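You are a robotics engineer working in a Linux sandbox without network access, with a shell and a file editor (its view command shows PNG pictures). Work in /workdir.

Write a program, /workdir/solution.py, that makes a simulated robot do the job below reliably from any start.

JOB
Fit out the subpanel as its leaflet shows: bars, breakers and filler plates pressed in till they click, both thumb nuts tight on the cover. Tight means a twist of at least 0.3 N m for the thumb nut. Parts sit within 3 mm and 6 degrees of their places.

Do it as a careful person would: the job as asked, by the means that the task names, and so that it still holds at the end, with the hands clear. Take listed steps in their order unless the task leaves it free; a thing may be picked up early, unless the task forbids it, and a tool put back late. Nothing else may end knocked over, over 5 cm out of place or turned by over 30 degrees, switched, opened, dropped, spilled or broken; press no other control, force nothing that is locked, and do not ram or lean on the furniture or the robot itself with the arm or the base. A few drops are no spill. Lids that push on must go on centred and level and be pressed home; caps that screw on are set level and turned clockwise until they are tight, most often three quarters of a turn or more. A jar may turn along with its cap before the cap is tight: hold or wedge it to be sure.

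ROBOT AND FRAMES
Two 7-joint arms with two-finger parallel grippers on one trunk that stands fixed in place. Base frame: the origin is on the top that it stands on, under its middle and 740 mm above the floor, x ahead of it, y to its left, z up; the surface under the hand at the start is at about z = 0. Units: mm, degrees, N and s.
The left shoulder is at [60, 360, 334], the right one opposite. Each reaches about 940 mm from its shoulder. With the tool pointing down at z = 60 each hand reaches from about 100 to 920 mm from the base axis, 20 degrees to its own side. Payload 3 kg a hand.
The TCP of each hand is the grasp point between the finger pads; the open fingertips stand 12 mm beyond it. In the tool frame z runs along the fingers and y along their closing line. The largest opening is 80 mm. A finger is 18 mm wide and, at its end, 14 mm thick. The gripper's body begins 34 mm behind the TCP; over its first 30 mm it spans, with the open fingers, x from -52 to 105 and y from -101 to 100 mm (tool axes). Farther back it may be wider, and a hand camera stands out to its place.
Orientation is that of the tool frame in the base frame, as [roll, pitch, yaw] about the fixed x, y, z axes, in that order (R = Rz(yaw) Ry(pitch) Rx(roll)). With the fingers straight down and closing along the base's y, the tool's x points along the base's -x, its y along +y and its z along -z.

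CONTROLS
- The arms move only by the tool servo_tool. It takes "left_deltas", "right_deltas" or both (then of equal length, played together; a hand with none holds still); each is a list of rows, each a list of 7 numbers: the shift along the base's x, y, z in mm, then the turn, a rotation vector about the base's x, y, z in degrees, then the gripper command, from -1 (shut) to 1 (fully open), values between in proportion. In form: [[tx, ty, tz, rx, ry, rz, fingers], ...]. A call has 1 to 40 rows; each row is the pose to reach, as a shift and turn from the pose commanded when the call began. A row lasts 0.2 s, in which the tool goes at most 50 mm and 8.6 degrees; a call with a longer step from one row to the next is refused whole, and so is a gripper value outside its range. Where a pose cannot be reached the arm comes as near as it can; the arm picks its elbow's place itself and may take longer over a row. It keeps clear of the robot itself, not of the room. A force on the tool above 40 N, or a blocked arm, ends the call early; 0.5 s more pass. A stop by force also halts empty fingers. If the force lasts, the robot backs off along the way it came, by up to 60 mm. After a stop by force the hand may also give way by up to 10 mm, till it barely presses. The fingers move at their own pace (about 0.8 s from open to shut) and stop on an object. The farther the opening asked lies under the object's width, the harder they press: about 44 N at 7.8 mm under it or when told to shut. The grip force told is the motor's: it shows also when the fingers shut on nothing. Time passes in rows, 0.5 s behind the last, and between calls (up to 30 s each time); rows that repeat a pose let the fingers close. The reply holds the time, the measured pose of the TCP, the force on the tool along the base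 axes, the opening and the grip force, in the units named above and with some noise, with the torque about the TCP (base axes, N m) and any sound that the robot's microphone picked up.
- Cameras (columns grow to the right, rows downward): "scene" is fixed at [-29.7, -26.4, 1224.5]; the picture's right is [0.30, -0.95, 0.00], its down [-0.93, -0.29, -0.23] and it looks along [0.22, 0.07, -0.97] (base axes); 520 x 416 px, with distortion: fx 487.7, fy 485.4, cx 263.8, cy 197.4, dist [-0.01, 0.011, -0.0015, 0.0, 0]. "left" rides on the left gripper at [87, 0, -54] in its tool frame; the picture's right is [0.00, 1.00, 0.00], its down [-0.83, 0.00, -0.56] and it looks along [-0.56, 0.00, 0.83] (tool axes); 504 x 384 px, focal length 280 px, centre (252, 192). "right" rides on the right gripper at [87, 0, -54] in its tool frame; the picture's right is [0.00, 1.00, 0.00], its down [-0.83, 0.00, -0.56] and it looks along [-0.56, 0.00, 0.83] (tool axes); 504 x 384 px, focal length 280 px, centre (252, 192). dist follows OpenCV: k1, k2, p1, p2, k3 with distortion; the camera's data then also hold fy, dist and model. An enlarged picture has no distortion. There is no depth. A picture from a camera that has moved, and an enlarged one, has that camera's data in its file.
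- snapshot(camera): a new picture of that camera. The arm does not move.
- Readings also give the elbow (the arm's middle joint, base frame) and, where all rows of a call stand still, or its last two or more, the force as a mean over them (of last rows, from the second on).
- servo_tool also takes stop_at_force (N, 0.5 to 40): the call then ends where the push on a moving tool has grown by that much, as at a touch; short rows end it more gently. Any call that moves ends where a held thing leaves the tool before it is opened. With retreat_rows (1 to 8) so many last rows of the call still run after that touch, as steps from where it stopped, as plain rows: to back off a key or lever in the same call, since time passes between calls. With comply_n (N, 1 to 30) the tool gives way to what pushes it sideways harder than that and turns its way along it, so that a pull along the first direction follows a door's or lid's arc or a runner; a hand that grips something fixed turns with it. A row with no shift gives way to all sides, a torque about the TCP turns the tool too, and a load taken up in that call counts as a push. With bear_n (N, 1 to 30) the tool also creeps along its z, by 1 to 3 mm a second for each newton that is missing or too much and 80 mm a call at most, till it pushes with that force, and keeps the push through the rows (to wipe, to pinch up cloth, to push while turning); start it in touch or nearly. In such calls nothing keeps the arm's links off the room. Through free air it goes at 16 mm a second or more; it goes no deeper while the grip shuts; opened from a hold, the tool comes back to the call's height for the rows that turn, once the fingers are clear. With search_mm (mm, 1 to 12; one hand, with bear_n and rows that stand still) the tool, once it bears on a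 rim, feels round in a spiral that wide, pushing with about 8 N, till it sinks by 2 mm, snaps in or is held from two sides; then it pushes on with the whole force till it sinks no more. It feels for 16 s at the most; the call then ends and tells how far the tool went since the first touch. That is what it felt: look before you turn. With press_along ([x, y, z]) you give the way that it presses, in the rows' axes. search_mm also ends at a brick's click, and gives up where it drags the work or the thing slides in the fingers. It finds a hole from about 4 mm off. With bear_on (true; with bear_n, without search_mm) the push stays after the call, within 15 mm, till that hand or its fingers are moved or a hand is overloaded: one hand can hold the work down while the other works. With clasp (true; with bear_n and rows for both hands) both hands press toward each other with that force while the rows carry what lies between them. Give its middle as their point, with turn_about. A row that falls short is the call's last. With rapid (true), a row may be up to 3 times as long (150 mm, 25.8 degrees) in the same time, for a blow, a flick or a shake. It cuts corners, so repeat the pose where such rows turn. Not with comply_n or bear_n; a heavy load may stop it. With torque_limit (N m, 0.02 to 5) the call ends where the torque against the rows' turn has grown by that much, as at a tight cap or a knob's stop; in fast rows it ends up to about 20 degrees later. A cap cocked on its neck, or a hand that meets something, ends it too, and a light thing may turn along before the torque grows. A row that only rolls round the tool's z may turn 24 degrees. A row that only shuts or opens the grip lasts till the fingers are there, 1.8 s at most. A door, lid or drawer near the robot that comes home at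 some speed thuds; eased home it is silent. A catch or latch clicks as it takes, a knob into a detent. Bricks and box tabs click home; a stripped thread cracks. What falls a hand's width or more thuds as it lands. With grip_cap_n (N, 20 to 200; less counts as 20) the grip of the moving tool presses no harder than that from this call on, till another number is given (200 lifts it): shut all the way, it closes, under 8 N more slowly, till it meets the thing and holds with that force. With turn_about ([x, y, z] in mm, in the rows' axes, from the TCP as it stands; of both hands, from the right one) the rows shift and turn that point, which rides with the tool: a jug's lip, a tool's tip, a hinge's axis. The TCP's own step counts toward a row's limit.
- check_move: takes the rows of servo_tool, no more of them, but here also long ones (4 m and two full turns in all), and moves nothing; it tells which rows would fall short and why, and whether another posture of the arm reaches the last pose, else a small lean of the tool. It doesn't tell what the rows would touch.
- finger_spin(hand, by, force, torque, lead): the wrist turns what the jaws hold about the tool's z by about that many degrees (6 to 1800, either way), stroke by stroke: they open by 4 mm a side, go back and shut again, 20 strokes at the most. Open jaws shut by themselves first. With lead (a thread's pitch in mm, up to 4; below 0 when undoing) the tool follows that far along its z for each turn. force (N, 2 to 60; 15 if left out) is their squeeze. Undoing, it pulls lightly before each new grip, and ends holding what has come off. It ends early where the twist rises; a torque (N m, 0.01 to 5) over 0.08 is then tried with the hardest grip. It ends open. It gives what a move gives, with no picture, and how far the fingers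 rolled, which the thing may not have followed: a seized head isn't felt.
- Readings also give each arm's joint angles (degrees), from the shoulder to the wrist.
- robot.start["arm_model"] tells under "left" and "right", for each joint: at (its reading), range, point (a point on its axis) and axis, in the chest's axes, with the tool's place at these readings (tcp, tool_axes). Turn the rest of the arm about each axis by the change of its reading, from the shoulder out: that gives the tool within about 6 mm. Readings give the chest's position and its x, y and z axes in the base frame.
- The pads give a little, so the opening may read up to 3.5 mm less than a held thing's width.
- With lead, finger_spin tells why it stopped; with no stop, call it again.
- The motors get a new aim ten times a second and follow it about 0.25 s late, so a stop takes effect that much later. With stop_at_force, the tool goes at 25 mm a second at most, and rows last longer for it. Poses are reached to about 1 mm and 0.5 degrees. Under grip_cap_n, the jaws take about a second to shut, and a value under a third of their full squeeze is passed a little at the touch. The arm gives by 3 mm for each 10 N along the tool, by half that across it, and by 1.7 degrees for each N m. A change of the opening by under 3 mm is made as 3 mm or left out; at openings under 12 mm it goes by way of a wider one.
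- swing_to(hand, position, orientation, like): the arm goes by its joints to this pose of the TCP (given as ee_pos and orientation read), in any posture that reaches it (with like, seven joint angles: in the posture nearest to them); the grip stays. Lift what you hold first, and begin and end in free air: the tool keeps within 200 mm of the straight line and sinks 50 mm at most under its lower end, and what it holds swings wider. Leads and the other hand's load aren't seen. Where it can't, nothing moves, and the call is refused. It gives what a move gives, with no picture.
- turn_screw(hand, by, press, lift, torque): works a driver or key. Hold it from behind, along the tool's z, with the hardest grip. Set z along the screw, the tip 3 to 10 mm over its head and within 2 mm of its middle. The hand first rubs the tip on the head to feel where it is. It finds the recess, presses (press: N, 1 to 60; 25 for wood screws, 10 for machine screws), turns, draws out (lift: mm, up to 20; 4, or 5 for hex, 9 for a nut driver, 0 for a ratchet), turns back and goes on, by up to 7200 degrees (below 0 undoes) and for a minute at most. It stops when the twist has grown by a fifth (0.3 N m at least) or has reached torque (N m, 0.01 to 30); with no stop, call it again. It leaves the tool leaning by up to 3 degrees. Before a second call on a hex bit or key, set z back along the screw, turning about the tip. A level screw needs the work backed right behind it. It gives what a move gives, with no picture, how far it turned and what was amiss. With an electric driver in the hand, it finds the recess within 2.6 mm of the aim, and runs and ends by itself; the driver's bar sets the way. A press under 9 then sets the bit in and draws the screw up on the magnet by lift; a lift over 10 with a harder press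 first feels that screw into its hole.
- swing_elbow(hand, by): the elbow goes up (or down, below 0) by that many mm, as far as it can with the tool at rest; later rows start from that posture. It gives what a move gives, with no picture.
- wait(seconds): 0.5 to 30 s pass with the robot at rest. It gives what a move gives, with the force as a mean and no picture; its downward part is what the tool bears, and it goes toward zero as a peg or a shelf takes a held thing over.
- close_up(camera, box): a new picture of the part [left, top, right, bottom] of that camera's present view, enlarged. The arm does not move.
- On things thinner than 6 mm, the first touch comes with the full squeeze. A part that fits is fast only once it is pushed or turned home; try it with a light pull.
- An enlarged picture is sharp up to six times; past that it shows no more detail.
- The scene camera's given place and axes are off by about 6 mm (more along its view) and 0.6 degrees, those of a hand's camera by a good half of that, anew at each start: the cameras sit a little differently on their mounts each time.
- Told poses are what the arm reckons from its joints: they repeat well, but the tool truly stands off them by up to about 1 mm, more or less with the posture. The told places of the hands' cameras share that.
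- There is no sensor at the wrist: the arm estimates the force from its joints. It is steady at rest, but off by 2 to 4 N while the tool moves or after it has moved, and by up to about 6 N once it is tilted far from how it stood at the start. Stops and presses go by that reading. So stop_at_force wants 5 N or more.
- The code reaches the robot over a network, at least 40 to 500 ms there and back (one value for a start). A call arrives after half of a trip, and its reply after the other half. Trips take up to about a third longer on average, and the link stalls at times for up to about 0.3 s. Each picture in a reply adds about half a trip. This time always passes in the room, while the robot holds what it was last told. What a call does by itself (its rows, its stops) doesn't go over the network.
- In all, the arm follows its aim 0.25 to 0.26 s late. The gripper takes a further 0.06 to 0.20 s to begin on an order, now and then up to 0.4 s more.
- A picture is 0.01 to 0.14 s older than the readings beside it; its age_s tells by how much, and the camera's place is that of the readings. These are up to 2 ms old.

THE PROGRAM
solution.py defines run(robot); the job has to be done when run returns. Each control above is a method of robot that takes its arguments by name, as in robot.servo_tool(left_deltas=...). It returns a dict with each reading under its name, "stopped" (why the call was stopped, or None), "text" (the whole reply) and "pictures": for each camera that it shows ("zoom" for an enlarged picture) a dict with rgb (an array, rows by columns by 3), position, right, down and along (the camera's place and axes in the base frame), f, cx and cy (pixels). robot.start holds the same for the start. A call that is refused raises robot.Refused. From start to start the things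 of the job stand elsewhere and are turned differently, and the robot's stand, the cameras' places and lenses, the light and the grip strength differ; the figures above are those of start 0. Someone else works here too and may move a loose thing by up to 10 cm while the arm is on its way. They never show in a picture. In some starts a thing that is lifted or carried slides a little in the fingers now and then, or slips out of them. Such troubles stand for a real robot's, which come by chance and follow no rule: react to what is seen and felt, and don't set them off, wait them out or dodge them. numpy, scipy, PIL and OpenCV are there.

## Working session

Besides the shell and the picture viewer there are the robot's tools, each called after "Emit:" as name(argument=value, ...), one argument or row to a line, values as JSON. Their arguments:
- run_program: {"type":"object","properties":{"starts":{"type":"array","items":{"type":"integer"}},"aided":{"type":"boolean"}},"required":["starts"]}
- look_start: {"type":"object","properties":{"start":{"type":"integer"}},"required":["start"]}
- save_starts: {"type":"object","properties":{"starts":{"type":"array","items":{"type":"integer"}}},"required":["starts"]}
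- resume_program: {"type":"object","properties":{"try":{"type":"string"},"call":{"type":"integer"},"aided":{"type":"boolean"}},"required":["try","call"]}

Start 0 reads:
t: 0.0
left_ee_pos: [504.9, 396.5, 313.8]
left_orientation: [180.0, 0.0, -180.0]
left_wrist_force: [0.0, 0.0, 0.0]
left_wrist_torque: [0.0, 0.0, 0.0]
left_width: 80.2
left_gripper_force: 0.2
left_joint angles: [-5.4, -16.2, 0.6, 139.1, 0.2, 57.0, -4.9]
left_elbow: [51.1, 358.0, 661.0]
right_ee_pos: [557.3, -36.7, 310.0]
right_orientation: [-180.0, 0.0, 180.0]
right_wrist_force: [0.0, 0.0, 0.0]
right_wrist_torque: [0.0, 0.0, 0.0]
right_width: 80.2
right_gripper_force: 0.2
right_joint angles: [28.2, 8.9, 5.1, 110.5, -0.9, 60.6, 33.6]
right_elbow: [171.0, -291.9, 633.0]
chest position: [-0.0, -0.1, 333.9]
chest axes: [[1.0, 0.0, 0.0], [0.0, 1.0, 0.0], [0.0, 0.0, 1.0]]
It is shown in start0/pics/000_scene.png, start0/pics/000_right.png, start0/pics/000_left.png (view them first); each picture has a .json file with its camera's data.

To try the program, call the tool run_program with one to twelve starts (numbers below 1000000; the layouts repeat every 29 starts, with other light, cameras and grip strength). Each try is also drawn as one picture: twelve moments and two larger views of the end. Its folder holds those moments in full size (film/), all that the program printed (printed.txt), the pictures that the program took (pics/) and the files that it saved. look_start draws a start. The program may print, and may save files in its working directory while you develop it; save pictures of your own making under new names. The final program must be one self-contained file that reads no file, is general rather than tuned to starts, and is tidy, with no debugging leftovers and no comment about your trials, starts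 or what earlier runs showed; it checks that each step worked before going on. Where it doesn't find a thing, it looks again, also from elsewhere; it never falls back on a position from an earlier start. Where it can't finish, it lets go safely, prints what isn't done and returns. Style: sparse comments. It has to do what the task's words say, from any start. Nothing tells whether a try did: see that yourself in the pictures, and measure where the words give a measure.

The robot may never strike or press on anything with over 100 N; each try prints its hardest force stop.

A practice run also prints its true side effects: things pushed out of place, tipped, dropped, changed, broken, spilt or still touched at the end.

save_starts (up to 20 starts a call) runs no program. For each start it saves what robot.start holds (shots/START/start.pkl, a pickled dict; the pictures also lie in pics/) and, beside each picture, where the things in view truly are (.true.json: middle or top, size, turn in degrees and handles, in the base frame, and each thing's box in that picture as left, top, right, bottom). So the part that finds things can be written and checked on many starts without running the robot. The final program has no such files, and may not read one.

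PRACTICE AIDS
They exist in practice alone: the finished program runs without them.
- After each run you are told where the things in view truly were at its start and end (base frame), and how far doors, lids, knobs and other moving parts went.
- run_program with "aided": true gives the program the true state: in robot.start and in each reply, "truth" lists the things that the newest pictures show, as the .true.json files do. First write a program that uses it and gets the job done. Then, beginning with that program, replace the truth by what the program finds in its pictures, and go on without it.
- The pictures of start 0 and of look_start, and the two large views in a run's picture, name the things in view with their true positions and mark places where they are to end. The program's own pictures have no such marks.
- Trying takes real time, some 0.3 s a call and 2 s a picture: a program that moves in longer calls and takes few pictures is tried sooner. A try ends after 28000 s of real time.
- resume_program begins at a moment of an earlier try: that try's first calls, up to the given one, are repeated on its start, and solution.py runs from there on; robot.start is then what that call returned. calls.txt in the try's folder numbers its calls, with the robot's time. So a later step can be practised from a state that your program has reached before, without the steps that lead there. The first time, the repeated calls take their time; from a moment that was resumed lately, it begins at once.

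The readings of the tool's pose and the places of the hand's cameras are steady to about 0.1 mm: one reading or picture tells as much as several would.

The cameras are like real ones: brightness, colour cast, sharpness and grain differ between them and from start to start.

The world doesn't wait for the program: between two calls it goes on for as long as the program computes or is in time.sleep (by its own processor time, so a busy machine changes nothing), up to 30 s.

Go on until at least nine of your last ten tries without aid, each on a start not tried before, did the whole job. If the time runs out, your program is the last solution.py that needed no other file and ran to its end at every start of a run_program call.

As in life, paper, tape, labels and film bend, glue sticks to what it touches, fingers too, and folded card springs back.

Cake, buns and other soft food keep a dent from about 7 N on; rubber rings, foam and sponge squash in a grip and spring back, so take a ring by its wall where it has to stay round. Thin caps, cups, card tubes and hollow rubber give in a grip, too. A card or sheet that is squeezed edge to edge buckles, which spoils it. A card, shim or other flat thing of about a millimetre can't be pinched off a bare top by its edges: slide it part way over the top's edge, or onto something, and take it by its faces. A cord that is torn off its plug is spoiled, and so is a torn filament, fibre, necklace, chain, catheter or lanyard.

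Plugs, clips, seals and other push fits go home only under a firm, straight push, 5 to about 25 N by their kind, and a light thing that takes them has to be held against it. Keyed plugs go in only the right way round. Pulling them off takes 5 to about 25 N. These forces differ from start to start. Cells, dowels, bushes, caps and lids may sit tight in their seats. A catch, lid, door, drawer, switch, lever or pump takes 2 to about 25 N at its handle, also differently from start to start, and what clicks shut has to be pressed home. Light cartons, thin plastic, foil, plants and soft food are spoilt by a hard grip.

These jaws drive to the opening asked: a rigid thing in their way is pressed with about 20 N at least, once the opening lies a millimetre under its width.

```bash
cd /workdir && ls -laR . | head -50 && cat start0/pics/*.json; nproc; free -g; python3 -c "import cv2, scipy, numpy; print(cv2.__version__, scipy.__version__, numpy.__version__)"
```

```text
.:
total 16
drwxr-xr-x  4 agent agent 4096 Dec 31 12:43 .
drwxr-xr-x 22 root  root  4096 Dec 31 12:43 ..
drwxr-xr-x  2 agent agent 4096 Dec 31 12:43 pics
drwxr-xr-x  3 agent agent 4096 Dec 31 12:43 start0

./pics:
total 8
drwxr-xr-x 2 agent agent 4096 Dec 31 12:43 .
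drwxr-xr-x 4 agent agent 4096 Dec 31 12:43 ..

./start0:
total 12
drwxr-xr-x 3 agent agent 4096 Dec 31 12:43 .
drwxr-xr-x 4 agent agent 4096 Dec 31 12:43 ..
drwxr-xr-x 2 agent agent 4096 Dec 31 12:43 pics

./start0/pics:
total 860
drwxr-xr-x 2 agent agent   4096 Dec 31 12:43 .
drwxr-xr-x 3 agent agent   4096 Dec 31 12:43 ..
-rw-r--r-- 1 agent agent    191 Jan  1  1970 000_left.json
-rw-r--r-- 1 agent agent 247411 Jan  1  1970 000_left.png
-rw-r--r-- 1 agent agent    194 Jan  1  1970 000_right.json
-rw-r--r-- 1 agent agent 248725 Jan  1  1970 000_right.png
-rw-r--r-- 1 agent agent    269 Jan  1  1970 000_scene.json
-rw-r--r-- 1 agent agent 358009 Jan  1  1970 000_scene.png
{"position": [418.1, 396.1, 367.2], "right": [-0.0002, 1.0, -0.0002], "down": [0.8268, 0.0003, 0.5626], "along": [0.5626, -0.0, -0.8268], "f": 280.3, "cx": 252.0, "cy": 192.0, "age_s": 0.022}{"position": [470.2, -36.2, 363.9], "right": [-0.0006, 1.0, -0.0005], "down": [0.8269, 0.0009, 0.5624], "along": [0.5624, -0.0001, -0.8269], "f": 280.3, "cx": 252.0, "cy": 192.0, "age_s": 0.051}{"position": [-29.7, -26.4, 1224.5], "right": [0.3003, -0.9538, 0.0], "down": [-0.9286, -0.2924, -0.2284], "along": [0.2178, 0.0686, -0.9736], "f": 487.7, "cx": 263.8, "cy": 197.4, "fy": 485.4, "dist": [-0.01, 0.011, -0.0015, 0.0, 0], "model": "radial", "age_s": 0.037}2
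               total        used        free      shared  buff/cache   available
Mem:               3           0           3           0           0           3
Swap:              0           0           0
4.12.0 1.16.1 2.3.5
```

View /workdir/start0/pics/000_scene.png

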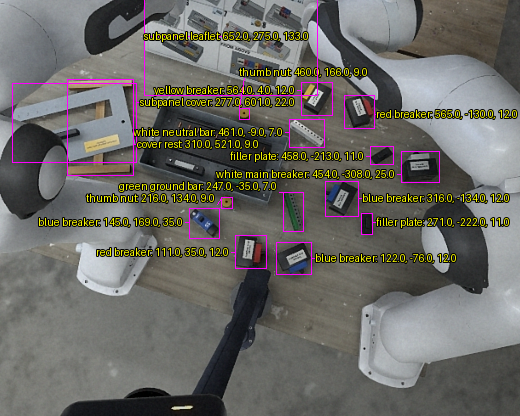

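View /workdir/start0/pics/000_right.png

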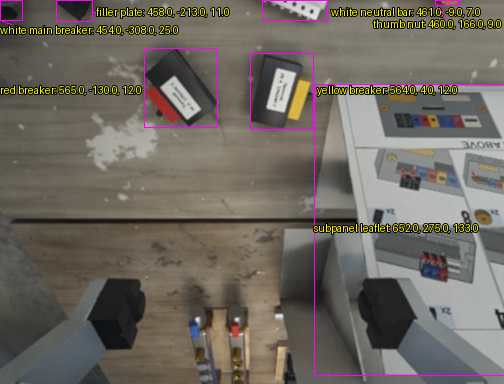

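View /workdir/start0/pics/000_left.png

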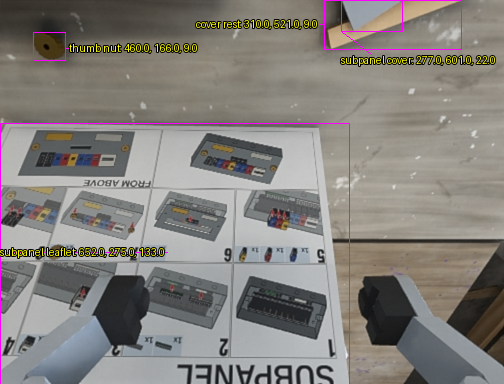

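Emit:
save_starts(
  starts=[0,1,2,3,4,5,6,7,8,9,10,11,12,13,14,15,16,17,18,19],
)

```text
shots/0: start.pkl, pics/000_scene.true.json, pics/000_right.true.json, pics/000_left.true.json
shots/1: start.pkl, pics/000_scene.true.json, pics/000_right.true.json, pics/000_left.true.json
shots/2: start.pkl, pics/000_scene.true.json, pics/000_right.true.json, pics/000_left.true.json
shots/3: start.pkl, pics/000_scene.true.json, pics/000_right.true.json, pics/000_left.true.json
shots/4: start.pkl, pics/000_scene.true.json, pics/000_right.true.json, pics/000_left.true.json
shots/5: start.pkl, pics/000_scene.true.json, pics/000_right.true.json, pics/000_left.true.json
shots/6: start.pkl, pics/000_scene.true.json, pics/000_right.true.json, pics/000_left.true.json
shots/7: start.pkl, pics/000_scene.true.json, pics/000_right.true.json, pics/000_left.true.json
shots/8: start.pkl, pics/000_scene.true.json, pics/000_right.true.json, pics/000_left.true.json
shots/9: start.pkl, pics/000_scene.true.json, pics/000_right.true.json, pics/000_left.true.json
shots/10: start.pkl, pics/000_scene.true.json, pics/000_right.true.json, pics/000_left.true.json
shots/11: start.pkl, pics/000_scene.true.json, pics/000_right.true.json, pics/000_left.true.json
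shots/12: start.pkl, pics/000_scene.true.json, pics/000_right.true.json, pics/000_left.true.json
shots/13: start.pkl, pics/000_scene.true.json, pics/000_right.true.json, pics/000_left.true.json
shots/14: start.pkl, pics/000_scene.true.json, pics/000_right.true.json, pics/000_left.true.json
shots/15: start.pkl, pics/000_scene.true.json, pics/000_right.true.json, pics/000_left.true.json
shots/16: start.pkl, pics/000_scene.true.json, pics/000_right.true.json, pics/000_left.true.json
shots/17: start.pkl, pics/000_scene.true.json, pics/000_right.true.json, pics/000_left.true.json
shots/18: start.pkl, pics/000_scene.true.json, pics/000_right.true.json, pics/000_left.true.json
shots/19: start.pkl, pics/000_scene.true.json, pics/000_right.true.json, pics/000_left.true.json
```

Emit:
look_start(
  start=1,
)

```text
t: 0.0
left_ee_pos: [483.9, 465.3, 280.4]
left_orientation: [-179.9, -0.1, -179.9]
left_wrist_force: [0.0, 0.0, 0.0]
left_wrist_torque: [0.0, 0.0, 0.0]
left_width: 80.0
left_gripper_force: 0.0
left_joint angles: [-16.0, -15.2, 2.0, 143.5, 0.7, 51.9, -14.4]
left_elbow: [56.8, 356.0, 661.0]
right_ee_pos: [576.8, -20.8, 347.9]
right_orientation: [180.0, 0.0, -180.0]
right_wrist_force: [0.0, 0.0, 0.0]
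right_wrist_torque: [0.0, 0.0, 0.0]
right_width: 80.0
right_gripper_force: 0.0
right_joint angles: [29.1, 11.6, 4.5, 101.2, -0.9, 67.3, 33.9]
right_elbow: [183.1, -284.1, 627.1]
chest position: [0.0, 0.0, 334.1]
chest axes: [[1.0, 0.0, 0.0], [0.0, 1.0, 0.0], [0.0, 0.0, 1.0]]
pictures: runs/002_start1/pics/000_scene.png, runs/002_start1/pics/000_right.png, runs/002_start1/pics/000_left.png
```

```bash
cd /workdir && ls -R . | head -60
```

```text
.:
pics
runs
shots
start0

./pics:

./runs:
002_start1

./runs/002_start1:
pics

./runs/002_start1/pics:
000_left.json
000_left.png
000_right.json
000_right.png
000_scene.json
000_scene.png

./shots:
0
1
10
11
12
13
14
15
16
17
18
19
2
3
4
5
6
7
8
9

./shots/0:
pics
start.pkl

./shots/0/pics:
000_left.json
000_left.png
000_left.true.json
000_right.json
000_right.png
000_right.true.json
000_scene.json
000_scene.png
000_scene.true.json

./shots/1:
```

```bash
cd /workdir && cat shots/0/pics/000_scene.true.json; echo; python3 -c "
import pickle
d=pickle.load(open('shots/0/start.pkl','rb'))
for k,v in d.items():
    if k=='pictures':
        for c,p in v.items():
            print(c,{a:(b.shape if hasattr(b,'shape') else b) for a,b in p.items()})
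    else: print(k,v)
"
```

```text
{"time_s": 0.0, "things": [{"name": "subpanel cover", "centre": [277.0, 601.0, 22.0], "size": [340.0, 180.0, 25.0], "yaw": -58.0, "tilt": 3, "foot_top_z": [0.0, 45.0], "box": [12, 83, 136, 162]}, {"name": "white neutral bar", "centre": [461.0, -9.0, 7.0], "size": [100.0, 16.0, 24.0], "yaw": 71.0, "tilt": 102, "foot_top_z": [-3.0, 18.0], "box": [289, 119, 324, 147]}, {"name": "green ground bar", "centre": [247.0, -35.0, 7.0], "size": [100.0, 16.0, 24.0], "yaw": 33.0, "tilt": 102, "foot_top_z": [-3.0, 18.0], "box": [283, 192, 303, 231]}, {"name": "white main breaker", "centre": [454.0, -308.0, 25.0], "size": [50.0, 76.0, 70.0], "yaw": 40.0, "tilt": 90, "foot_top_z": [0.0, 50.0], "box": [401, 151, 439, 182]}, {"name": "red breaker", "centre": [111.0, 35.0, 12.0], "size": [25.0, 76.0, 70.0], "yaw": -62.0, "tilt": 90, "foot_top_z": [0.0, 25.0], "box": [235, 235, 266, 268]}, {"name": "blue breaker", "centre": [145.0, 169.0, 35.0], "size": [25.0, 76.0, 70.0], "yaw": 157.0, "tilt": 0, "foot_top_z": [0.0, 70.0], "box": [189, 208, 219, 238]}, {"name": "blue breaker", "centre": [316.0, -134.0, 12.0], "size": [25.0, 76.0, 70.0], "yaw": 99.0, "tilt": 90, "foot_top_z": [0.0, 25.0], "box": [325, 181, 358, 216]}, {"name": "yellow breaker", "centre": [564.0, 4.0, 12.0], "size": [25.0, 76.0, 70.0], "yaw": 96.0, "tilt": 90, "foot_top_z": [0.0, 25.0], "box": [301, 82, 332, 115]}, {"name": "red breaker", "centre": [565.0, -130.0, 12.0], "size": [25.0, 76.0, 70.0], "yaw": -36.0, "tilt": 90, "foot_top_z": [0.0, 25.0], "box": [344, 95, 374, 128]}, {"name": "blue breaker", "centre": [122.0, -76.0, 12.0], "size": [25.0, 76.0, 70.0], "yaw": -119.0, "tilt": 90, "foot_top_z": [0.0, 25.0], "box": [276, 242, 311, 274]}, {"name": "filler plate", "centre": [458.0, -213.0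, 11.0], "size": [25.0, 56.0, 22.0], "yaw": 49.0, "tilt": 0, "foot_top_z": [0.0, 22.0], "box": [370, 146, 393, 164]}, {"name": "filler plate", "centre": [271.0, -222.0, 11.0], "size": [25.0, 56.0, 22.0], "yaw": -73.0, "tilt": 0, "foot_top_z": [0.0, 22.0], "box": [361, 213, 372, 234]}, {"name": "thumb nut", "centre": [216.0, 134.0, 9.0], "size": [27.0, 27.0, 18.0], "yaw": -91.0, "tilt": 0, "foot_top_z": [0.0, 18.0], "box": [221, 197, 232, 208]}, {"name": "thumb nut", "centre": [460.0, 166.0, 9.0], "size": [27.0, 27.0, 18.0], "yaw": 9.0, "tilt": 0, "foot_top_z": [0.0, 18.0], "box": [239, 108, 249, 119]}, {"name": "subpanel leaflet", "centre": [652.0, 275.0, 133.0], "size": [420.0, 193.0, 265.0], "yaw": -91.0, "tilt": 0, "foot_top_z": [0.0, 265.0], "box": [144, -23, 317, 95]}, {"name": "cover rest", "centre": [310.0, 521.0, 9.0], "size": [170.0, 260.0, 18.0], "yaw": -70.0, "tilt": 0, "foot_top_z": [0.0, 18.0], "box": [67, 79, 133, 175]}]}
stopped None
text t: 0.0
left_ee_pos: [504.9, 396.5, 313.8]
left_orientation: [180.0, 0.0, -180.0]
left_wrist_force: [0.0, 0.0, 0.0]
left_wrist_torque: [0.0, 0.0, 0.0]
left_width: 80.2
left_gripper_force: 0.2
left_joint angles: [-5.4, -16.2, 0.6, 139.1, 0.2, 57.0, -4.9]
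left_elbow: [51.1, 358.0, 661.0]
right_ee_pos: [557.3, -36.7, 310.0]
right_orientation: [-180.0, 0.0, 180.0]
right_wrist_force: [0.0, 0.0, 0.0]
right_wrist_torque: [0.0, 0.0, 0.0]
right_width: 80.2
right_gripper_force: 0.2
right_joint angles: [28.2, 8.9, 5.1, 110.5, -0.9, 60.6, 33.6]
right_elbow: [171.0, -291.9, 633.0]
chest position: [-0.0, -0.1, 333.9]
chest axes: [[1.0, 0.0, 0.0], [0.0, 1.0, 0.0], [0.0, 0.0, 1.0]]
t 0.0
left_ee_pos [504.9, 396.5, 313.8]
left_orientation [180.0, 0.0, -180.0]
left_wrist_force [0.0, 0.0, 0.0]
left_wrist_torque [0.0, 0.0, 0.0]
left_width 80.2
left_gripper_force 0.2
left_joint angles [-5.4, -16.2, 0.6, 139.1, 0.2, 57.0, -4.9]
left_elbow [51.1, 358.0, 661.0]
right_ee_pos [557.3, -36.7, 310.0]
right_orientation [-180.0, 0.0, 180.0]
right_wrist_force [0.0, 0.0, 0.0]
right_wrist_torque [0.0, 0.0, 0.0]
right_width 80.2
right_gripper_force 0.2
right_joint angles [28.2, 8.9, 5.1, 110.5, -0.9, 60.6, 33.6]
right_elbow [171.0, -291.9, 633.0]
chest position [-0.0, -0.1, 333.9]
chest axes [[1.0, 0.0, 0.0], [0.0, 1.0, 0.0], [0.0, 0.0, 1.0]]
scene {'position': (3,), 'right': (3,), 'down': (3,), 'along': (3,), 'f': 487.7, 'cx': 263.8, 'cy': 197.4, 'fy': 485.4, 'dist': (5,), 'model': 'radial', 'age_s': 0.037, 'rgb': (416, 520, 3)}
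right {'position': (3,), 'right': (3,), 'down': (3,), 'along': (3,), 'f': 280.3, 'cx': 252.0, 'cy': 192.0, 'age_s': 0.051, 'rgb': (384, 504, 3)}
left {'position': (3,), 'right': (3,), 'down': (3,), 'along': (3,), 'f': 280.3, 'cx': 252.0, 'cy': 192.0, 'age_s': 0.022, 'rgb': (384, 504, 3)}
arm_model {'left': {'at': [-5.36, -16.15, 0.64, 139.13, 0.21, 57.0, -4.9], 'range': [[-164.0, 164.0], [-99.0, 99.0], [-164.0, 164.0], [6.0, 174.0], [-164.0, 164.0], [-33.0, 179.0], [-209.0, 119.0]], 'point': [[60.0, 360.0, 0.0], [60.0, 360.0, 0.0], [-27.5, 351.8, 303.6], [51.4, 358.3, 326.5], [417.2, 389.1, 186.7], [417.2, 389.1, 186.7], [504.9, 396.5, 79.8]], 'axis': [[0.0, 0.0, -1.0], [-0.0934, 0.9956, 0.0], [0.277, 0.026, -0.9605], [-0.0828, 0.9966, 0.0031], [-0.8359, -0.0711, 0.5442], [-0.0848, 0.9964, 0.0], [-0.0004, 0.0, 1.0]], 'slides': [False, False, False, False, False, False, False], 'tcp': [505.0, 396.5, -20.2], 'tool_axes': [[-1.0, 0.0006, -0.0004], [0.0006, 1.0, 0.0], [0.0004, 0.0, -1.0]]}, 'right': {'at': [28.16, 8.91, 5.11, 110.51, -0.9, 60.63, 33.65], 'range': [[-164.0, 164.0], [-99.0, 99.0], [-164.0, 164.0], [6.0, 174.0], [-164.0, 164.0], [-33.0, 179.0], [-209.0, 119.0]], 'point': [[60.0, -360.0, 0.0], [60.0, -360.0, 0.0], [103.2, -336.9, 312.2], [171.3, -292.1, 299.5], [484.2, -85.4, 182.9], [484.2, -85.4, 182.9], [557.4, -36.6, 75.9]], 'axis': [[0.0, 0.0, 1.0], [-0.472, 0.8816, 0.0], [0.1366, 0.0731, 0.9879], [-0.5476, 0.8366, 0.0138], [0.7253, 0.4828, -0.4907], [-0.554, 0.8325, 0.0002], [-0.0003, 0.0, -1.0]], 'slides': [False, False, False, False, False, False, False], 'tcp': [557.4, -36.6, -24.1], 'tool_axes': [[-1.0, 0.0001, 0.0003], [0.0001, 1.0, 0.0], [-0.0003, 0.0, -1.0]]}}
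```

View /workdir/runs/002_start1/pics/000_scene.png

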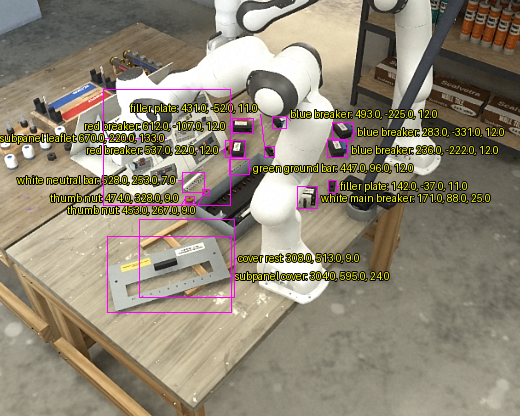

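Emit:
save_starts(
  starts=[20,21,22,23,24,25,26,27,28,29,30,31],
)

```text
shots/20: start.pkl, pics/000_scene.true.json, pics/000_right.true.json, pics/000_left.true.json
shots/21: start.pkl, pics/000_scene.true.json, pics/000_right.true.json, pics/000_left.true.json
shots/22: start.pkl, pics/000_scene.true.json, pics/000_right.true.json, pics/000_left.true.json
shots/23: start.pkl, pics/000_scene.true.json, pics/000_right.true.json, pics/000_left.true.json
shots/24: start.pkl, pics/000_scene.true.json, pics/000_right.true.json, pics/000_left.true.json
shots/25: start.pkl, pics/000_scene.true.json, pics/000_right.true.json, pics/000_left.true.json
shots/26: start.pkl, pics/000_scene.true.json, pics/000_right.true.json, pics/000_left.true.json
shots/27: start.pkl, pics/000_scene.true.json, pics/000_right.true.json, pics/000_left.true.json
shots/28: start.pkl, pics/000_scene.true.json, pics/000_right.true.json, pics/000_left.true.json
shots/29: start.pkl, pics/000_scene.true.json, pics/000_right.true.json, pics/000_left.true.json
shots/30: start.pkl, pics/000_scene.true.json, pics/000_right.true.json, pics/000_left.true.json
shots/31: start.pkl, pics/000_scene.true.json, pics/000_right.true.json, pics/000_left.true.json
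```

```bash
cd /workdir && mkdir -p tmp && cat > mont.py <<'E'
import sys, cv2, numpy as np
def mont(ims, cols, out, scale=1.0):
    ims=[cv2.imread(i) if isinstance(i,str) else i for i in ims]
    h=max(i.shape[0] for i in ims); w=max(i.shape[1] for i in ims)
    rows=(len(ims)+cols-1)//cols
    M=np.zeros((rows*h,cols*w,3),np.uint8)
    for k,i in enumerate(ims):
        r,c=divmod(k,cols); M[r*h:r*h+i.shape[0],c*w:c*w+i.shape[1]]=i
    if scale!=1: M=cv2.resize(M,None,fx=scale,fy=scale,interpolation=cv2.INTER_AREA if scale<1 else cv2.INTER_CUBIC)
    cv2.imwrite(out,M)
if __name__=='__main__':
    mont(sys.argv[4:],int(sys.argv[2]),sys.argv[1],float(sys.argv[3]))
E
python3 - <<'E'
import pickle,json
from mont import mont
for a in (0,9):
    mont([pickle.load(open(f'shots/{s}/start.pkl','rb'))['pictures']['scene']['rgb'][:,:,::-1] for s in range(a,a+9)],3,f'tmp/m{a}.png')
for s in range(20):
    d=pickle.load(open(f'shots/{s}/start.pkl','rb'))
    p=d['pictures']['scene']
    print(s,p['position'],p['along'],p['f'],p['rgb'].shape,p.get('model'),d['left_ee_pos'],d['right_ee_pos'],d['pictures']['left']['f'],d['pictures']['left']['rgb'].shape, d['chest position'], d['arm_model']['left']['point'][0])
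E
```

```text
0 [ -29.7  -26.4 1224.5] [ 0.2178  0.0686 -0.9736] 487.7 (416, 520, 3) radial [504.9, 396.5, 313.8] [557.3, -36.7, 310.0] 280.3 (384, 504, 3) [-0.0, -0.1, 333.9] [60.0, 360.0, 0.0]
1 [-610.4 1261.6 1366.6] [ 0.4559 -0.5553 -0.6956] 574.9 (416, 520, 3) radial [483.9, 465.3, 280.4] [576.8, -20.8, 347.9] 280.3 (384, 504, 3) [0.0, 0.0, 334.1] [60.0, 360.0, 0.0]
2 [  63.9 -696.9  776.6] [ 0.3505  0.5528 -0.756 ] 574.9 (416, 520, 3) radial [486.6, 243.7, 273.4] [594.5, -294.0, 334.4] 280.3 (384, 504, 3) [-0.1, 0.1, 334.0] [60.0, 360.0, 0.0]
3 [106.3 981.2 734.9] [ 0.1309 -0.7356 -0.6647] 383.1 (416, 520, 3) radial [458.2, 490.0, 313.2] [556.3, -60.7, 317.7] 280.3 (384, 504, 3) [0.0, -0.0, 334.0] [60.0, 360.0, 0.0]
4 [ -63.1    8.9 1180.7] [ 0.356  -0.0304 -0.934 ] 534.2 (416, 520, 3) radial [543.3, 134.2, 275.1] [528.2, -423.6, 327.7] 280.3 (384, 504, 3) [0.1, -0.0, 334.0] [60.0, 360.0, 0.0]
5 [ -5.9 935.8 898.3] [ 0.2636 -0.5633 -0.7831] 381.3 (416, 520, 3) radial [428.8, 362.1, 353.0] [579.4, -43.9, 322.9] 280.3 (384, 504, 3) [0.0, -0.1, 333.9] [60.0, 360.0, 0.0]
6 [ 67.6 924.  937.2] [ 0.1466 -0.5918 -0.7926] 395.0 (416, 520, 3) radial [560.2, 381.4, 360.5] [564.2, -105.7, 307.0] 280.3 (384, 504, 3) [-0.0, 0.1, 334.2] [60.0, 360.0, 0.0]
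7 [-111.    65.3 1540.4] [ 0.2195  0.0766 -0.9726] 559.8 (416, 520, 3) radial [515.4, 430.6, 292.2] [561.7, -22.2, 327.0] 280.3 (384, 504, 3) [0.1, 0.1, 333.8] [60.0, 360.0, 0.0]
8 [140.2 972.5 603.2] [ 0.2386 -0.8013 -0.5487] 415.7 (416, 520, 3) radial [537.6, 155.4, 275.1] [500.1, -268.7, 346.2] 280.3 (384, 504, 3) [-0.0, 0.1, 334.0] [60.0, 360.0, 0.0]
9 [-44.6 834.2 872.8] [ 0.2152 -0.5604 -0.7998] 464.5 (416, 520, 3) radial [476.6, 290.0, 315.9] [518.1, -173.7, 323.3] 280.3 (384, 504, 3) [-0.1, 0.0, 334.0] [60.0, 360.0, 0.0]
10 [  12.9 -828.3  826.7] [ 0.2082  0.6457 -0.7347] 468.8 (416, 520, 3) radial [497.1, 203.4, 330.3] [610.0, -214.1, 346.3] 280.3 (384, 504, 3) [0.1, 0.1, 334.0] [60.0, 360.0, 0.0]
11 [-24.6 874.7 784.7] [ 0.3782 -0.5872 -0.7156] 374.0 (416, 520, 3) radial [484.1, 465.9, 342.4] [573.0, -63.0, 347.5] 280.3 (384, 504, 3) [-0.0, 0.2, 333.8] [60.0, 360.0, 0.0]
12 [ -55.5   43.8 1157.7] [ 0.3116  0.0781 -0.947 ] 533.9 (416, 520, 3) radial [439.2, 508.5, 329.6] [554.0, 70.3, 284.1] 280.3 (384, 504, 3) [-0.1, -0.0, 333.8] [60.0, 360.0, 0.0]
13 [   8.9   88.3 1108.9] [ 0.3426 -0.2006 -0.9178] 507.6 (416, 520, 3) radial [558.8, 27.0, 356.5] [417.4, -346.8, 322.8] 280.3 (384, 504, 3) [0.0, 0.1, 334.0] [60.0, 360.0, 0.0]
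14 [-109.1   30.1 1442.8] [ 0.312  -0.0173 -0.9499] 574.9 (416, 520, 3) radial [563.7, 309.6, 283.0] [553.4, -180.2, 278.9] 280.3 (384, 504, 3) [0.2, 0.0, 334.1] [60.0, 360.0, 0.0]
15 [ 50.9 988.5 904.7] [ 0.2323 -0.5874 -0.7752] 391.3 (416, 520, 3) radial [441.1, 506.6, 364.6] [595.9, -48.5, 329.9] 280.3 (384, 504, 3) [-0.0, 0.1, 333.8] [60.0, 360.0, 0.0]
16 [-139.3 1271.9  961.6] [ 0.2655 -0.7263 -0.634 ] 521.4 (416, 520, 3) radial [527.7, 369.3, 300.9] [544.8, -90.1, 356.2] 280.3 (384, 504, 3) [0.0, 0.1, 334.0] [60.0, 360.0, 0.0]
17 [ -15.9 -832.2  692.2] [ 0.2994  0.7273 -0.6176] 425.4 (416, 520, 3) radial [538.5, 100.0, 292.5] [587.3, -327.9, 328.2] 280.3 (384, 504, 3) [0.1, 0.1, 334.0] [60.0, 360.0, 0.0]
18 [-20.5 792.5 933.7] [ 0.2937 -0.4676 -0.8337] 431.9 (416, 520, 3) radial [465.1, 311.2, 365.2] [570.3, -180.2, 335.6] 280.3 (384, 504, 3) [0.2, -0.0, 333.9] [60.0, 360.0, 0.0]
19 [ 44.4 933.1 831.2] [ 0.255  -0.6358 -0.7285] 421.4 (416, 520, 3) radial [502.3, 218.0, 296.1] [554.2, -250.8, 305.9] 280.3 (384, 504, 3) [-0.2, -0.1, 334.0] [60.0, 360.0, 0.0]
```

View /workdir/tmp/m0.png

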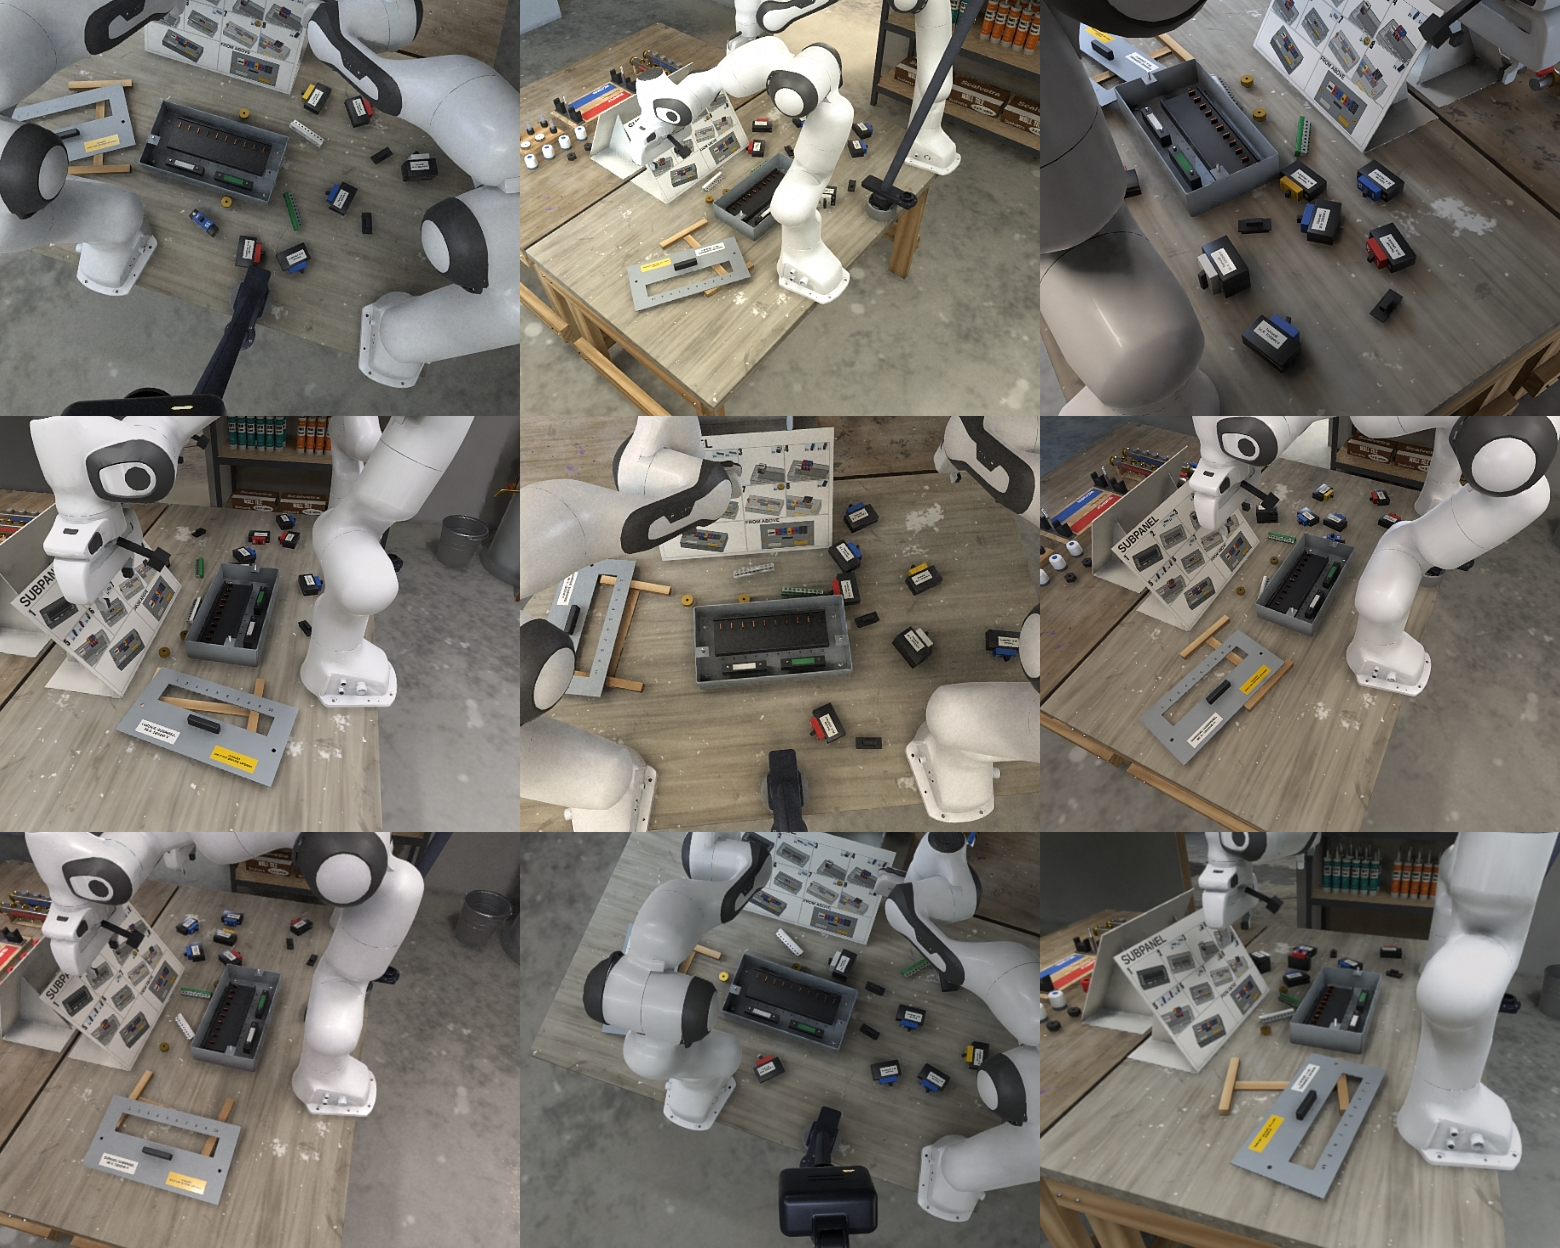

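```bash
cd /workdir && python3 - <<'E'
import json,collections,numpy as np
D=collections.defaultdict(list)
for s in range(32):
    seen={}
    for c in ('scene','left','right'):
        for t in json.load(open(f'shots/{s}/pics/000_{c}.true.json'))['things']:
            seen[(t['name'],tuple(t['centre']))]=t
    cnt=collections.Counter(k[0] for k in seen)
    print(s,len(seen),' '.join(f"{k.split()[0][:2]+k.split()[-1][:3]}{v}" for k,v in sorted(cnt.items())))
    for t in seen.values(): D[t['name']].append((s,t))
for n,l in D.items():
    c=np.array([t['centre'] for s,t in l])
    print(n,len(l),c.min(0),c.max(0),set(tuple(t['size']) for s,t in l),collections.Counter((t['tilt'],tuple(t['foot_top_z'])) for s,t in l))
print([(s,t['centre'],t['yaw'],t['tilt']) for s,t in D['subpanel cover']])
print([(s,t['centre'],t['yaw']) for s,t in D['subpanel leaflet']])
E
```

```text
0 16 blbre3 cores1 fipla2 grbar1 rebre2 sucov1 sulea1 thnut2 whbre1 whbar1 yebre1
1 15 blbre3 cores1 fipla2 grbar1 rebre2 sucov1 sulea1 thnut2 whbre1 whbar1
2 16 blbre3 cores1 fipla2 grbar1 rebre2 sucov1 sulea1 thnut2 whbre1 whbar1 yebre1
3 16 blbre3 cores1 fipla2 grbar1 rebre2 sucov1 sulea1 thnut2 whbre1 whbar1 yebre1
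4 16 blbre3 cores1 fipla2 grbar1 rebre2 sucov1 sulea1 thnut2 whbre1 whbar1 yebre1
5 14 blbre3 cores1 grbar1 rebre2 sucov1 sulea1 thnut2 whbre1 whbar1 yebre1
6 16 blbre3 cores1 fipla2 grbar1 rebre2 sucov1 sulea1 thnut2 whbre1 whbar1 yebre1
7 16 blbre3 cores1 fipla2 grbar1 rebre2 sucov1 sulea1 thnut2 whbre1 whbar1 yebre1
8 16 blbre3 cores1 fipla2 grbar1 malea1 rebre2 sucov1 sulea1 thnut2 whbre1 whbar1
9 14 blbre2 cores1 fipla2 grbar1 rebre2 sucov1 sulea1 thnut2 whbar1 yebre1
10 15 blbre3 cores1 fipla2 grbar1 rebre2 sucov1 sulea1 thnut2 whbar1 yebre1
11 14 blbre3 cores1 fipla1 grbar1 rebre2 sucov1 sulea1 thnut2 whbre1 whbar1
12 16 blbre3 cores1 fipla2 grbar1 rebre2 sucov1 sulea1 thnut2 whbre1 whbar1 yebre1
13 16 blbre3 fipla2 grbar1 malea1 rebre2 sucov1 sulea1 thnut2 whbre1 whbar1 yebre1
14 16 blbre3 cores1 fipla2 grbar1 rebre2 sucov1 sulea1 thnut2 whbre1 whbar1 yebre1
15 16 blbre3 cores1 fipla2 grbar1 rebre2 sucov1 sulea1 thnut2 whbre1 whbar1 yebre1
16 13 blbre3 cores1 fipla1 rebre2 sucov1 sulea1 thnut2 whbar1 yebre1
17 16 blbre3 cores1 fipla2 grbar1 malea1 rebre1 sucov1 sulea1 thnut2 whbre1 whbar1 yebre1
18 15 blbre3 cores1 fipla1 grbar1 rebre2 sucov1 sulea1 thnut2 whbre1 whbar1 yebre1
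19 15 blbre3 cores1 grbar1 malea1 rebre2 sucov1 sulea1 thnut2 whbre1 whbar1 yebre1
20 16 blbre3 cores1 fipla2 grbar1 rebre2 sucov1 sulea1 thnut2 whbre1 whbar1 yebre1
21 15 blbre3 cores1 fipla1 grbar1 rebre2 sucov1 sulea1 thnut2 whbre1 whbar1 yebre1
22 16 blbre3 cores1 fipla2 grbar1 rebre2 sucov1 sulea1 thnut2 whbre1 whbar1 yebre1
23 16 blbre3 cores1 fipla2 grbar1 rebre2 sucov1 sulea1 thnut2 whbre1 whbar1 yebre1
24 14 blbre3 cores1 fipla1 grbar1 rebre2 sucov1 sulea1 thnut2 whbre1 whbar1
25 14 blbre3 cores1 grbar1 rebre2 sucov1 sulea1 thnut2 whbre1 whbar1 yebre1
26 16 blbre3 cores1 fipla2 grbar1 rebre2 sucov1 sulea1 thnut2 whbre1 whbar1 yebre1
27 14 blbre3 cores1 fipla2 grbar1 rebre1 sucov1 sulea1 thnut2 whbar1 yebre1
28 16 blbre3 cores1 fipla2 grbar1 malea1 rebre1 sucov1 sulea1 thnut2 whbre1 whbar1 yebre1
29 15 blbre3 cores1 fipla2 grbar1 rebre1 sucov1 sulea1 thnut2 whbre1 whbar1 yebre1
30 16 blbre3 cores1 fipla2 grbar1 rebre2 sucov1 sulea1 thnut2 whbre1 whbar1 yebre1
31 16 blbre3 cores1 fipla2 grbar1 rebre2 sucov1 sulea1 thnut2 whbre1 whbar1 yebre1
subpanel cover 32 [232. 298.  22.] [416. 634.  31.] {(340.0, 180.0, 25.0)} Counter({(0, (18.0, 43.0)): 7, (3, (0.0, 45.0)): 3, (5, (0.0, 52.0)): 3, (4, (0.0, 49.0)): 2, (8, (0.0, 60.0)): 2, (4, (0.0, 50.0)): 2, (7, (0.0, 55.0)): 1, (4, (0.0, 48.0)): 1, (10, (0.0, 59.0)): 1, (4, (0.0, 52.0)): 1, (5, (0.0, 49.0)): 1, (3, (8.0, 51.0)): 1, (3, (8.0, 50.0)): 1, (3, (0.0, 46.0)): 1, (4, (0.0, 46.0)): 1, (3, (8.0, 52.0)): 1, (6, (0.0, 56.0)): 1, (5, (0.0, 58.0)): 1, (6, (0.0, 51.0)): 1})
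white neutral bar 32 [420. -49.   7.] [539. 396.  12.] {(100.0, 16.0, 24.0)} Counter({(102, (-3.0, 18.0)): 25, (0, (0.0, 24.0)): 5, (96, (-1.0, 17.0)): 1, (94, (-1.0, 17.0)): 1})
green ground bar 31 [ 193. -322.    7.] [654. 344.  12.] {(100.0, 16.0, 24.0)} Counter({(102, (-3.0, 18.0)): 28, (0, (0.0, 24.0)): 3})
white main breaker 28 [  82. -438.   25.] [643. 260.  35.] {(50.0, 76.0, 70.0)} Counter({(90, (0.0, 50.0)): 26, (0, (0.0, 70.0)): 2})
red breaker 60 [ 111. -491.   12.] [623. 203.  35.] {(25.0, 76.0, 70.0)} Counter({(90, (0.0, 25.0)): 57, (0, (0.0, 70.0)): 3})
blue breaker 95 [  78. -532.   12.] [652. 169.  35.] {(25.0, 76.0, 70.0)} Counter({(90, (0.0, 25.0)): 89, (0, (0.0, 70.0)): 6})
yellow breaker 28 [ 128. -485.   12.] [564.  42.  12.] {(25.0, 76.0, 70.0)} Counter({(90, (0.0, 25.0)): 28})
filler plate 53 [  61. -400.   11.] [624. 220.  11.] {(25.0, 56.0, 22.0)} Counter({(0, (0.0, 22.0)): 53})
thumb nut 64 [ 204. -106.    9.] [536. 412.   9.] {(27.0, 27.0, 18.0)} Counter({(0, (0.0, 18.0)): 64})
subpanel leaflet 32 [614.  31. 133.] [673. 329. 133.] {(420.0, 193.0, 265.0)} Counter({(0, (0.0, 265.0)): 32})
cover rest 31 [282. 310.   9.] [416. 555.   9.] {(170.0, 260.0, 18.0)} Counter({(0, (0.0, 18.0)): 31})
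manifold leaflet 5 [836.  30. 133.] [886. 230. 133.] {(420.0, 193.0, 265.0)} Counter({(0, (0.0, 265.0)): 5})
[(0, [277.0, 601.0, 22.0], -58.0, 3), (1, [304.0, 595.0, 24.0], 59.0, 4), (2, [251.0, 452.0, 26.0], 104.0, 5), (3, [304.0, 543.0, 31.0], 170.0, 0), (4, [416.0, 434.0, 27.0], 168.0, 7), (5, [393.0, 627.0, 24.0], -105.0, 4), (6, [393.0, 634.0, 30.0], 179.0, 10), (7, [261.0, 619.0, 30.0], -170.0, 8), (8, [285.0, 400.0, 26.0], 80.0, 4), (9, [343.0, 542.0, 31.0], -4.0, 0), (10, [294.0, 409.0, 25.0], 106.0, 5), (11, [288.0, 548.0, 29.0], -178.0, 3), (12, [292.0, 605.0, 30.0], 177.0, 8), (13, [331.0, 298.0, 29.0], -14.0, 3), (14, [395.0, 400.0, 31.0], 180.0, 0), (15, [344.0, 629.0, 23.0], 88.0, 3), (16, [232.0, 569.0, 31.0], -18.0, 0), (17, [344.0, 430.0, 23.0], 116.0, 4), (18, [327.0, 497.0, 25.0], -69.0, 4), (19, [396.0, 526.0, 26.0], -87.0, 5), (20, [326.0, 632.0, 23.0], 75.0, 3), (21, [321.0, 522.0, 30.0], 15.0, 3), (22, [387.0, 629.0, 31.0], 7.0, 0), (23, [336.0, 569.0, 28.0], 27.0, 6), (24, [354.0, 585.0, 31.0], 13.0, 0), (25, [335.0, 601.0, 29.0], -74.0, 5), (26, [396.0, 493.0, 31.0], 180.0, 0), (27, [309.0, 583.0, 26.0], 129.0, 6), (28, [329.0, 577.0, 25.0], -104.0, 4), (29, [277.0, 601.0, 22.0], -58.0, 3), (30, [304.0, 595.0, 24.0], 59.0, 4), (31, [251.0, 452.0, 26.0], 104.0, 5)]
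[(0, [652.0, 275.0, 133.0], -91.0), (1, [670.0, 220.0, 133.0], -90.0), (2, [671.0, 108.0, 133.0], -90.0), (3, [618.0, 307.0, 133.0], -89.0), (4, [664.0, 40.0, 133.0], -90.0), (5, [659.0, 289.0, 133.0], -90.0), (6, [664.0, 240.0, 133.0], -90.0), (7, [666.0, 263.0, 133.0], -88.0), (8, [662.0, 132.0, 133.0], -92.0), (9, [673.0, 193.0, 133.0], -90.0), (10, [653.0, 77.0, 133.0], -84.0), (11, [668.0, 249.0, 133.0], -90.0), (12, [654.0, 256.0, 133.0], -90.0), (13, [670.0, 31.0, 133.0], -90.0), (14, [664.0, 140.0, 133.0], -90.0), (15, [661.0, 329.0, 133.0], -89.0), (16, [664.0, 240.0, 133.0], -90.0), (17, [664.0, 40.0, 133.0], -90.0), (18, [663.0, 130.0, 133.0], -90.0), (19, [614.0, 140.0, 133.0], -90.0), (20, [664.0, 240.0, 133.0], -90.0), (21, [667.0, 315.0, 133.0], -91.0), (22, [671.0, 252.0, 133.0], -91.0), (23, [665.0, 216.0, 133.0], -91.0), (24, [664.0, 240.0, 133.0], -90.0), (25, [673.0, 240.0, 133.0], -89.0), (26, [665.0, 233.0, 133.0], -90.0), (27, [664.0, 240.0, 133.0], -90.0), (28, [664.0, 240.0, 133.0], -90.0), (29, [652.0, 275.0, 133.0], -91.0), (30, [670.0, 220.0, 133.0], -90.0), (31, [671.0, 108.0, 133.0], -90.0)]
```

```bash
cd /workdir && cat > base.py <<'E'
import numpy as np, cv2, json, pickle
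from scipy.spatial.transform import Rotation as Rot

def rpy(o): return Rot.from_euler('xyz', o, degrees=True).as_matrix()
def rot(axis, deg): return Rot.from_rotvec(np.asarray(axis, float) * np.radians(deg)).as_matrix()
X, Y, Z = np.eye(3)
DOWN = np.diag([-1., 1., -1.])

class Bot:
    def __init__(s, robot):
        s.r = robot; s.last = robot.start
        s.p = {h: np.array(s.last[h + '_ee_pos'], float) for h in ('left', 'right')}
        s.R = {h: rpy(s.last[h + '_orientation']) for h in ('left', 'right')}
        s.g = {'left': 1., 'right': 1.}
    def move(s, h, p=None, R=None, g=None, v=45., w=8., **kw):
        p = s.p[h] if p is None else np.asarray(p, float); R = s.R[h] if R is None else R
        if g is not None: s.g[h] = g
        d = p - s.p[h]; rv = Rot.from_matrix(R @ s.R[h].T).as_rotvec(degrees=True)
        n = int(max(1, np.ceil(max(np.linalg.norm(d) / v, np.linalg.norm(rv) / w))))
        n = min(n, 40)
        rows = [[*map(float, d * k / n), *map(float, rv * k / n), s.g[h]] for k in range(1, n + 1)]
        s.last = s.r.servo_tool(**{h + '_deltas': rows}, **kw)
        s.p[h], s.R[h] = p, R
        if s.last['stopped']:
            print('stopped', s.last['stopped'])
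            s.p[h] = np.array(s.last[h + '_ee_pos']); s.R[h] = rpy(s.last[h + '_orientation'])
        return s.last
    def swing(s, h, p, R, **kw):
        s.last = s.r.swing_to(hand=h, position=list(map(float, p)), orientation=list(map(float, Rot.from_matrix(R).as_euler('xyz', degrees=True))), **kw)
        s.p[h], s.R[h] = np.asarray(p, float), R
        return s.last
E
cat base.py > solution.py; cat >> solution.py <<'E'
def run(robot):
    b = Bot(robot)
    T = robot.start['truth']
    print(T)
    things = T if isinstance(T, list) else T.get('things', T)
    L = [t for t in things if t['name']=='subpanel leaflet'][0]
    c = np.array(L['centre'])
    R = rot(Y, -25) @ DOWN
    cam = c + np.array([-30,0,0]) + 330*np.array([-0.86,0,0.5])
    b.move('right', [450,-350,350])
    p = cam - R @ np.array([87,0,-54.])
    r = b.move('left', p, R)
    print(r['text']); print(r.keys(), r['pictures'].keys())
    r = robot.snapshot(camera='left')
    print(r['text'])
    for box in ([60,40,260,192],[250,40,450,192],[60,170,260,322],[250,170,450,322]):
        r = robot.close_up(camera='left', box=box)
    print(r['text']); print({k:(v.shape if k=='rgb' else v) for k,v in r['pictures']['zoom'].items()})
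    r = b.move('left', [230,180,300], rot(Y, 25) @ DOWN)
    print(r['text'])
    r = robot.snapshot(camera='left')
    r = robot.close_up(camera='left', box=[0,0,504,384])
    print({k:(v.shape if k=='rgb' else v) for k,v in r['pictures']['zoom'].items()})
    r = robot.snapshot(camera='scene')
E
```

```text
(no output)
```

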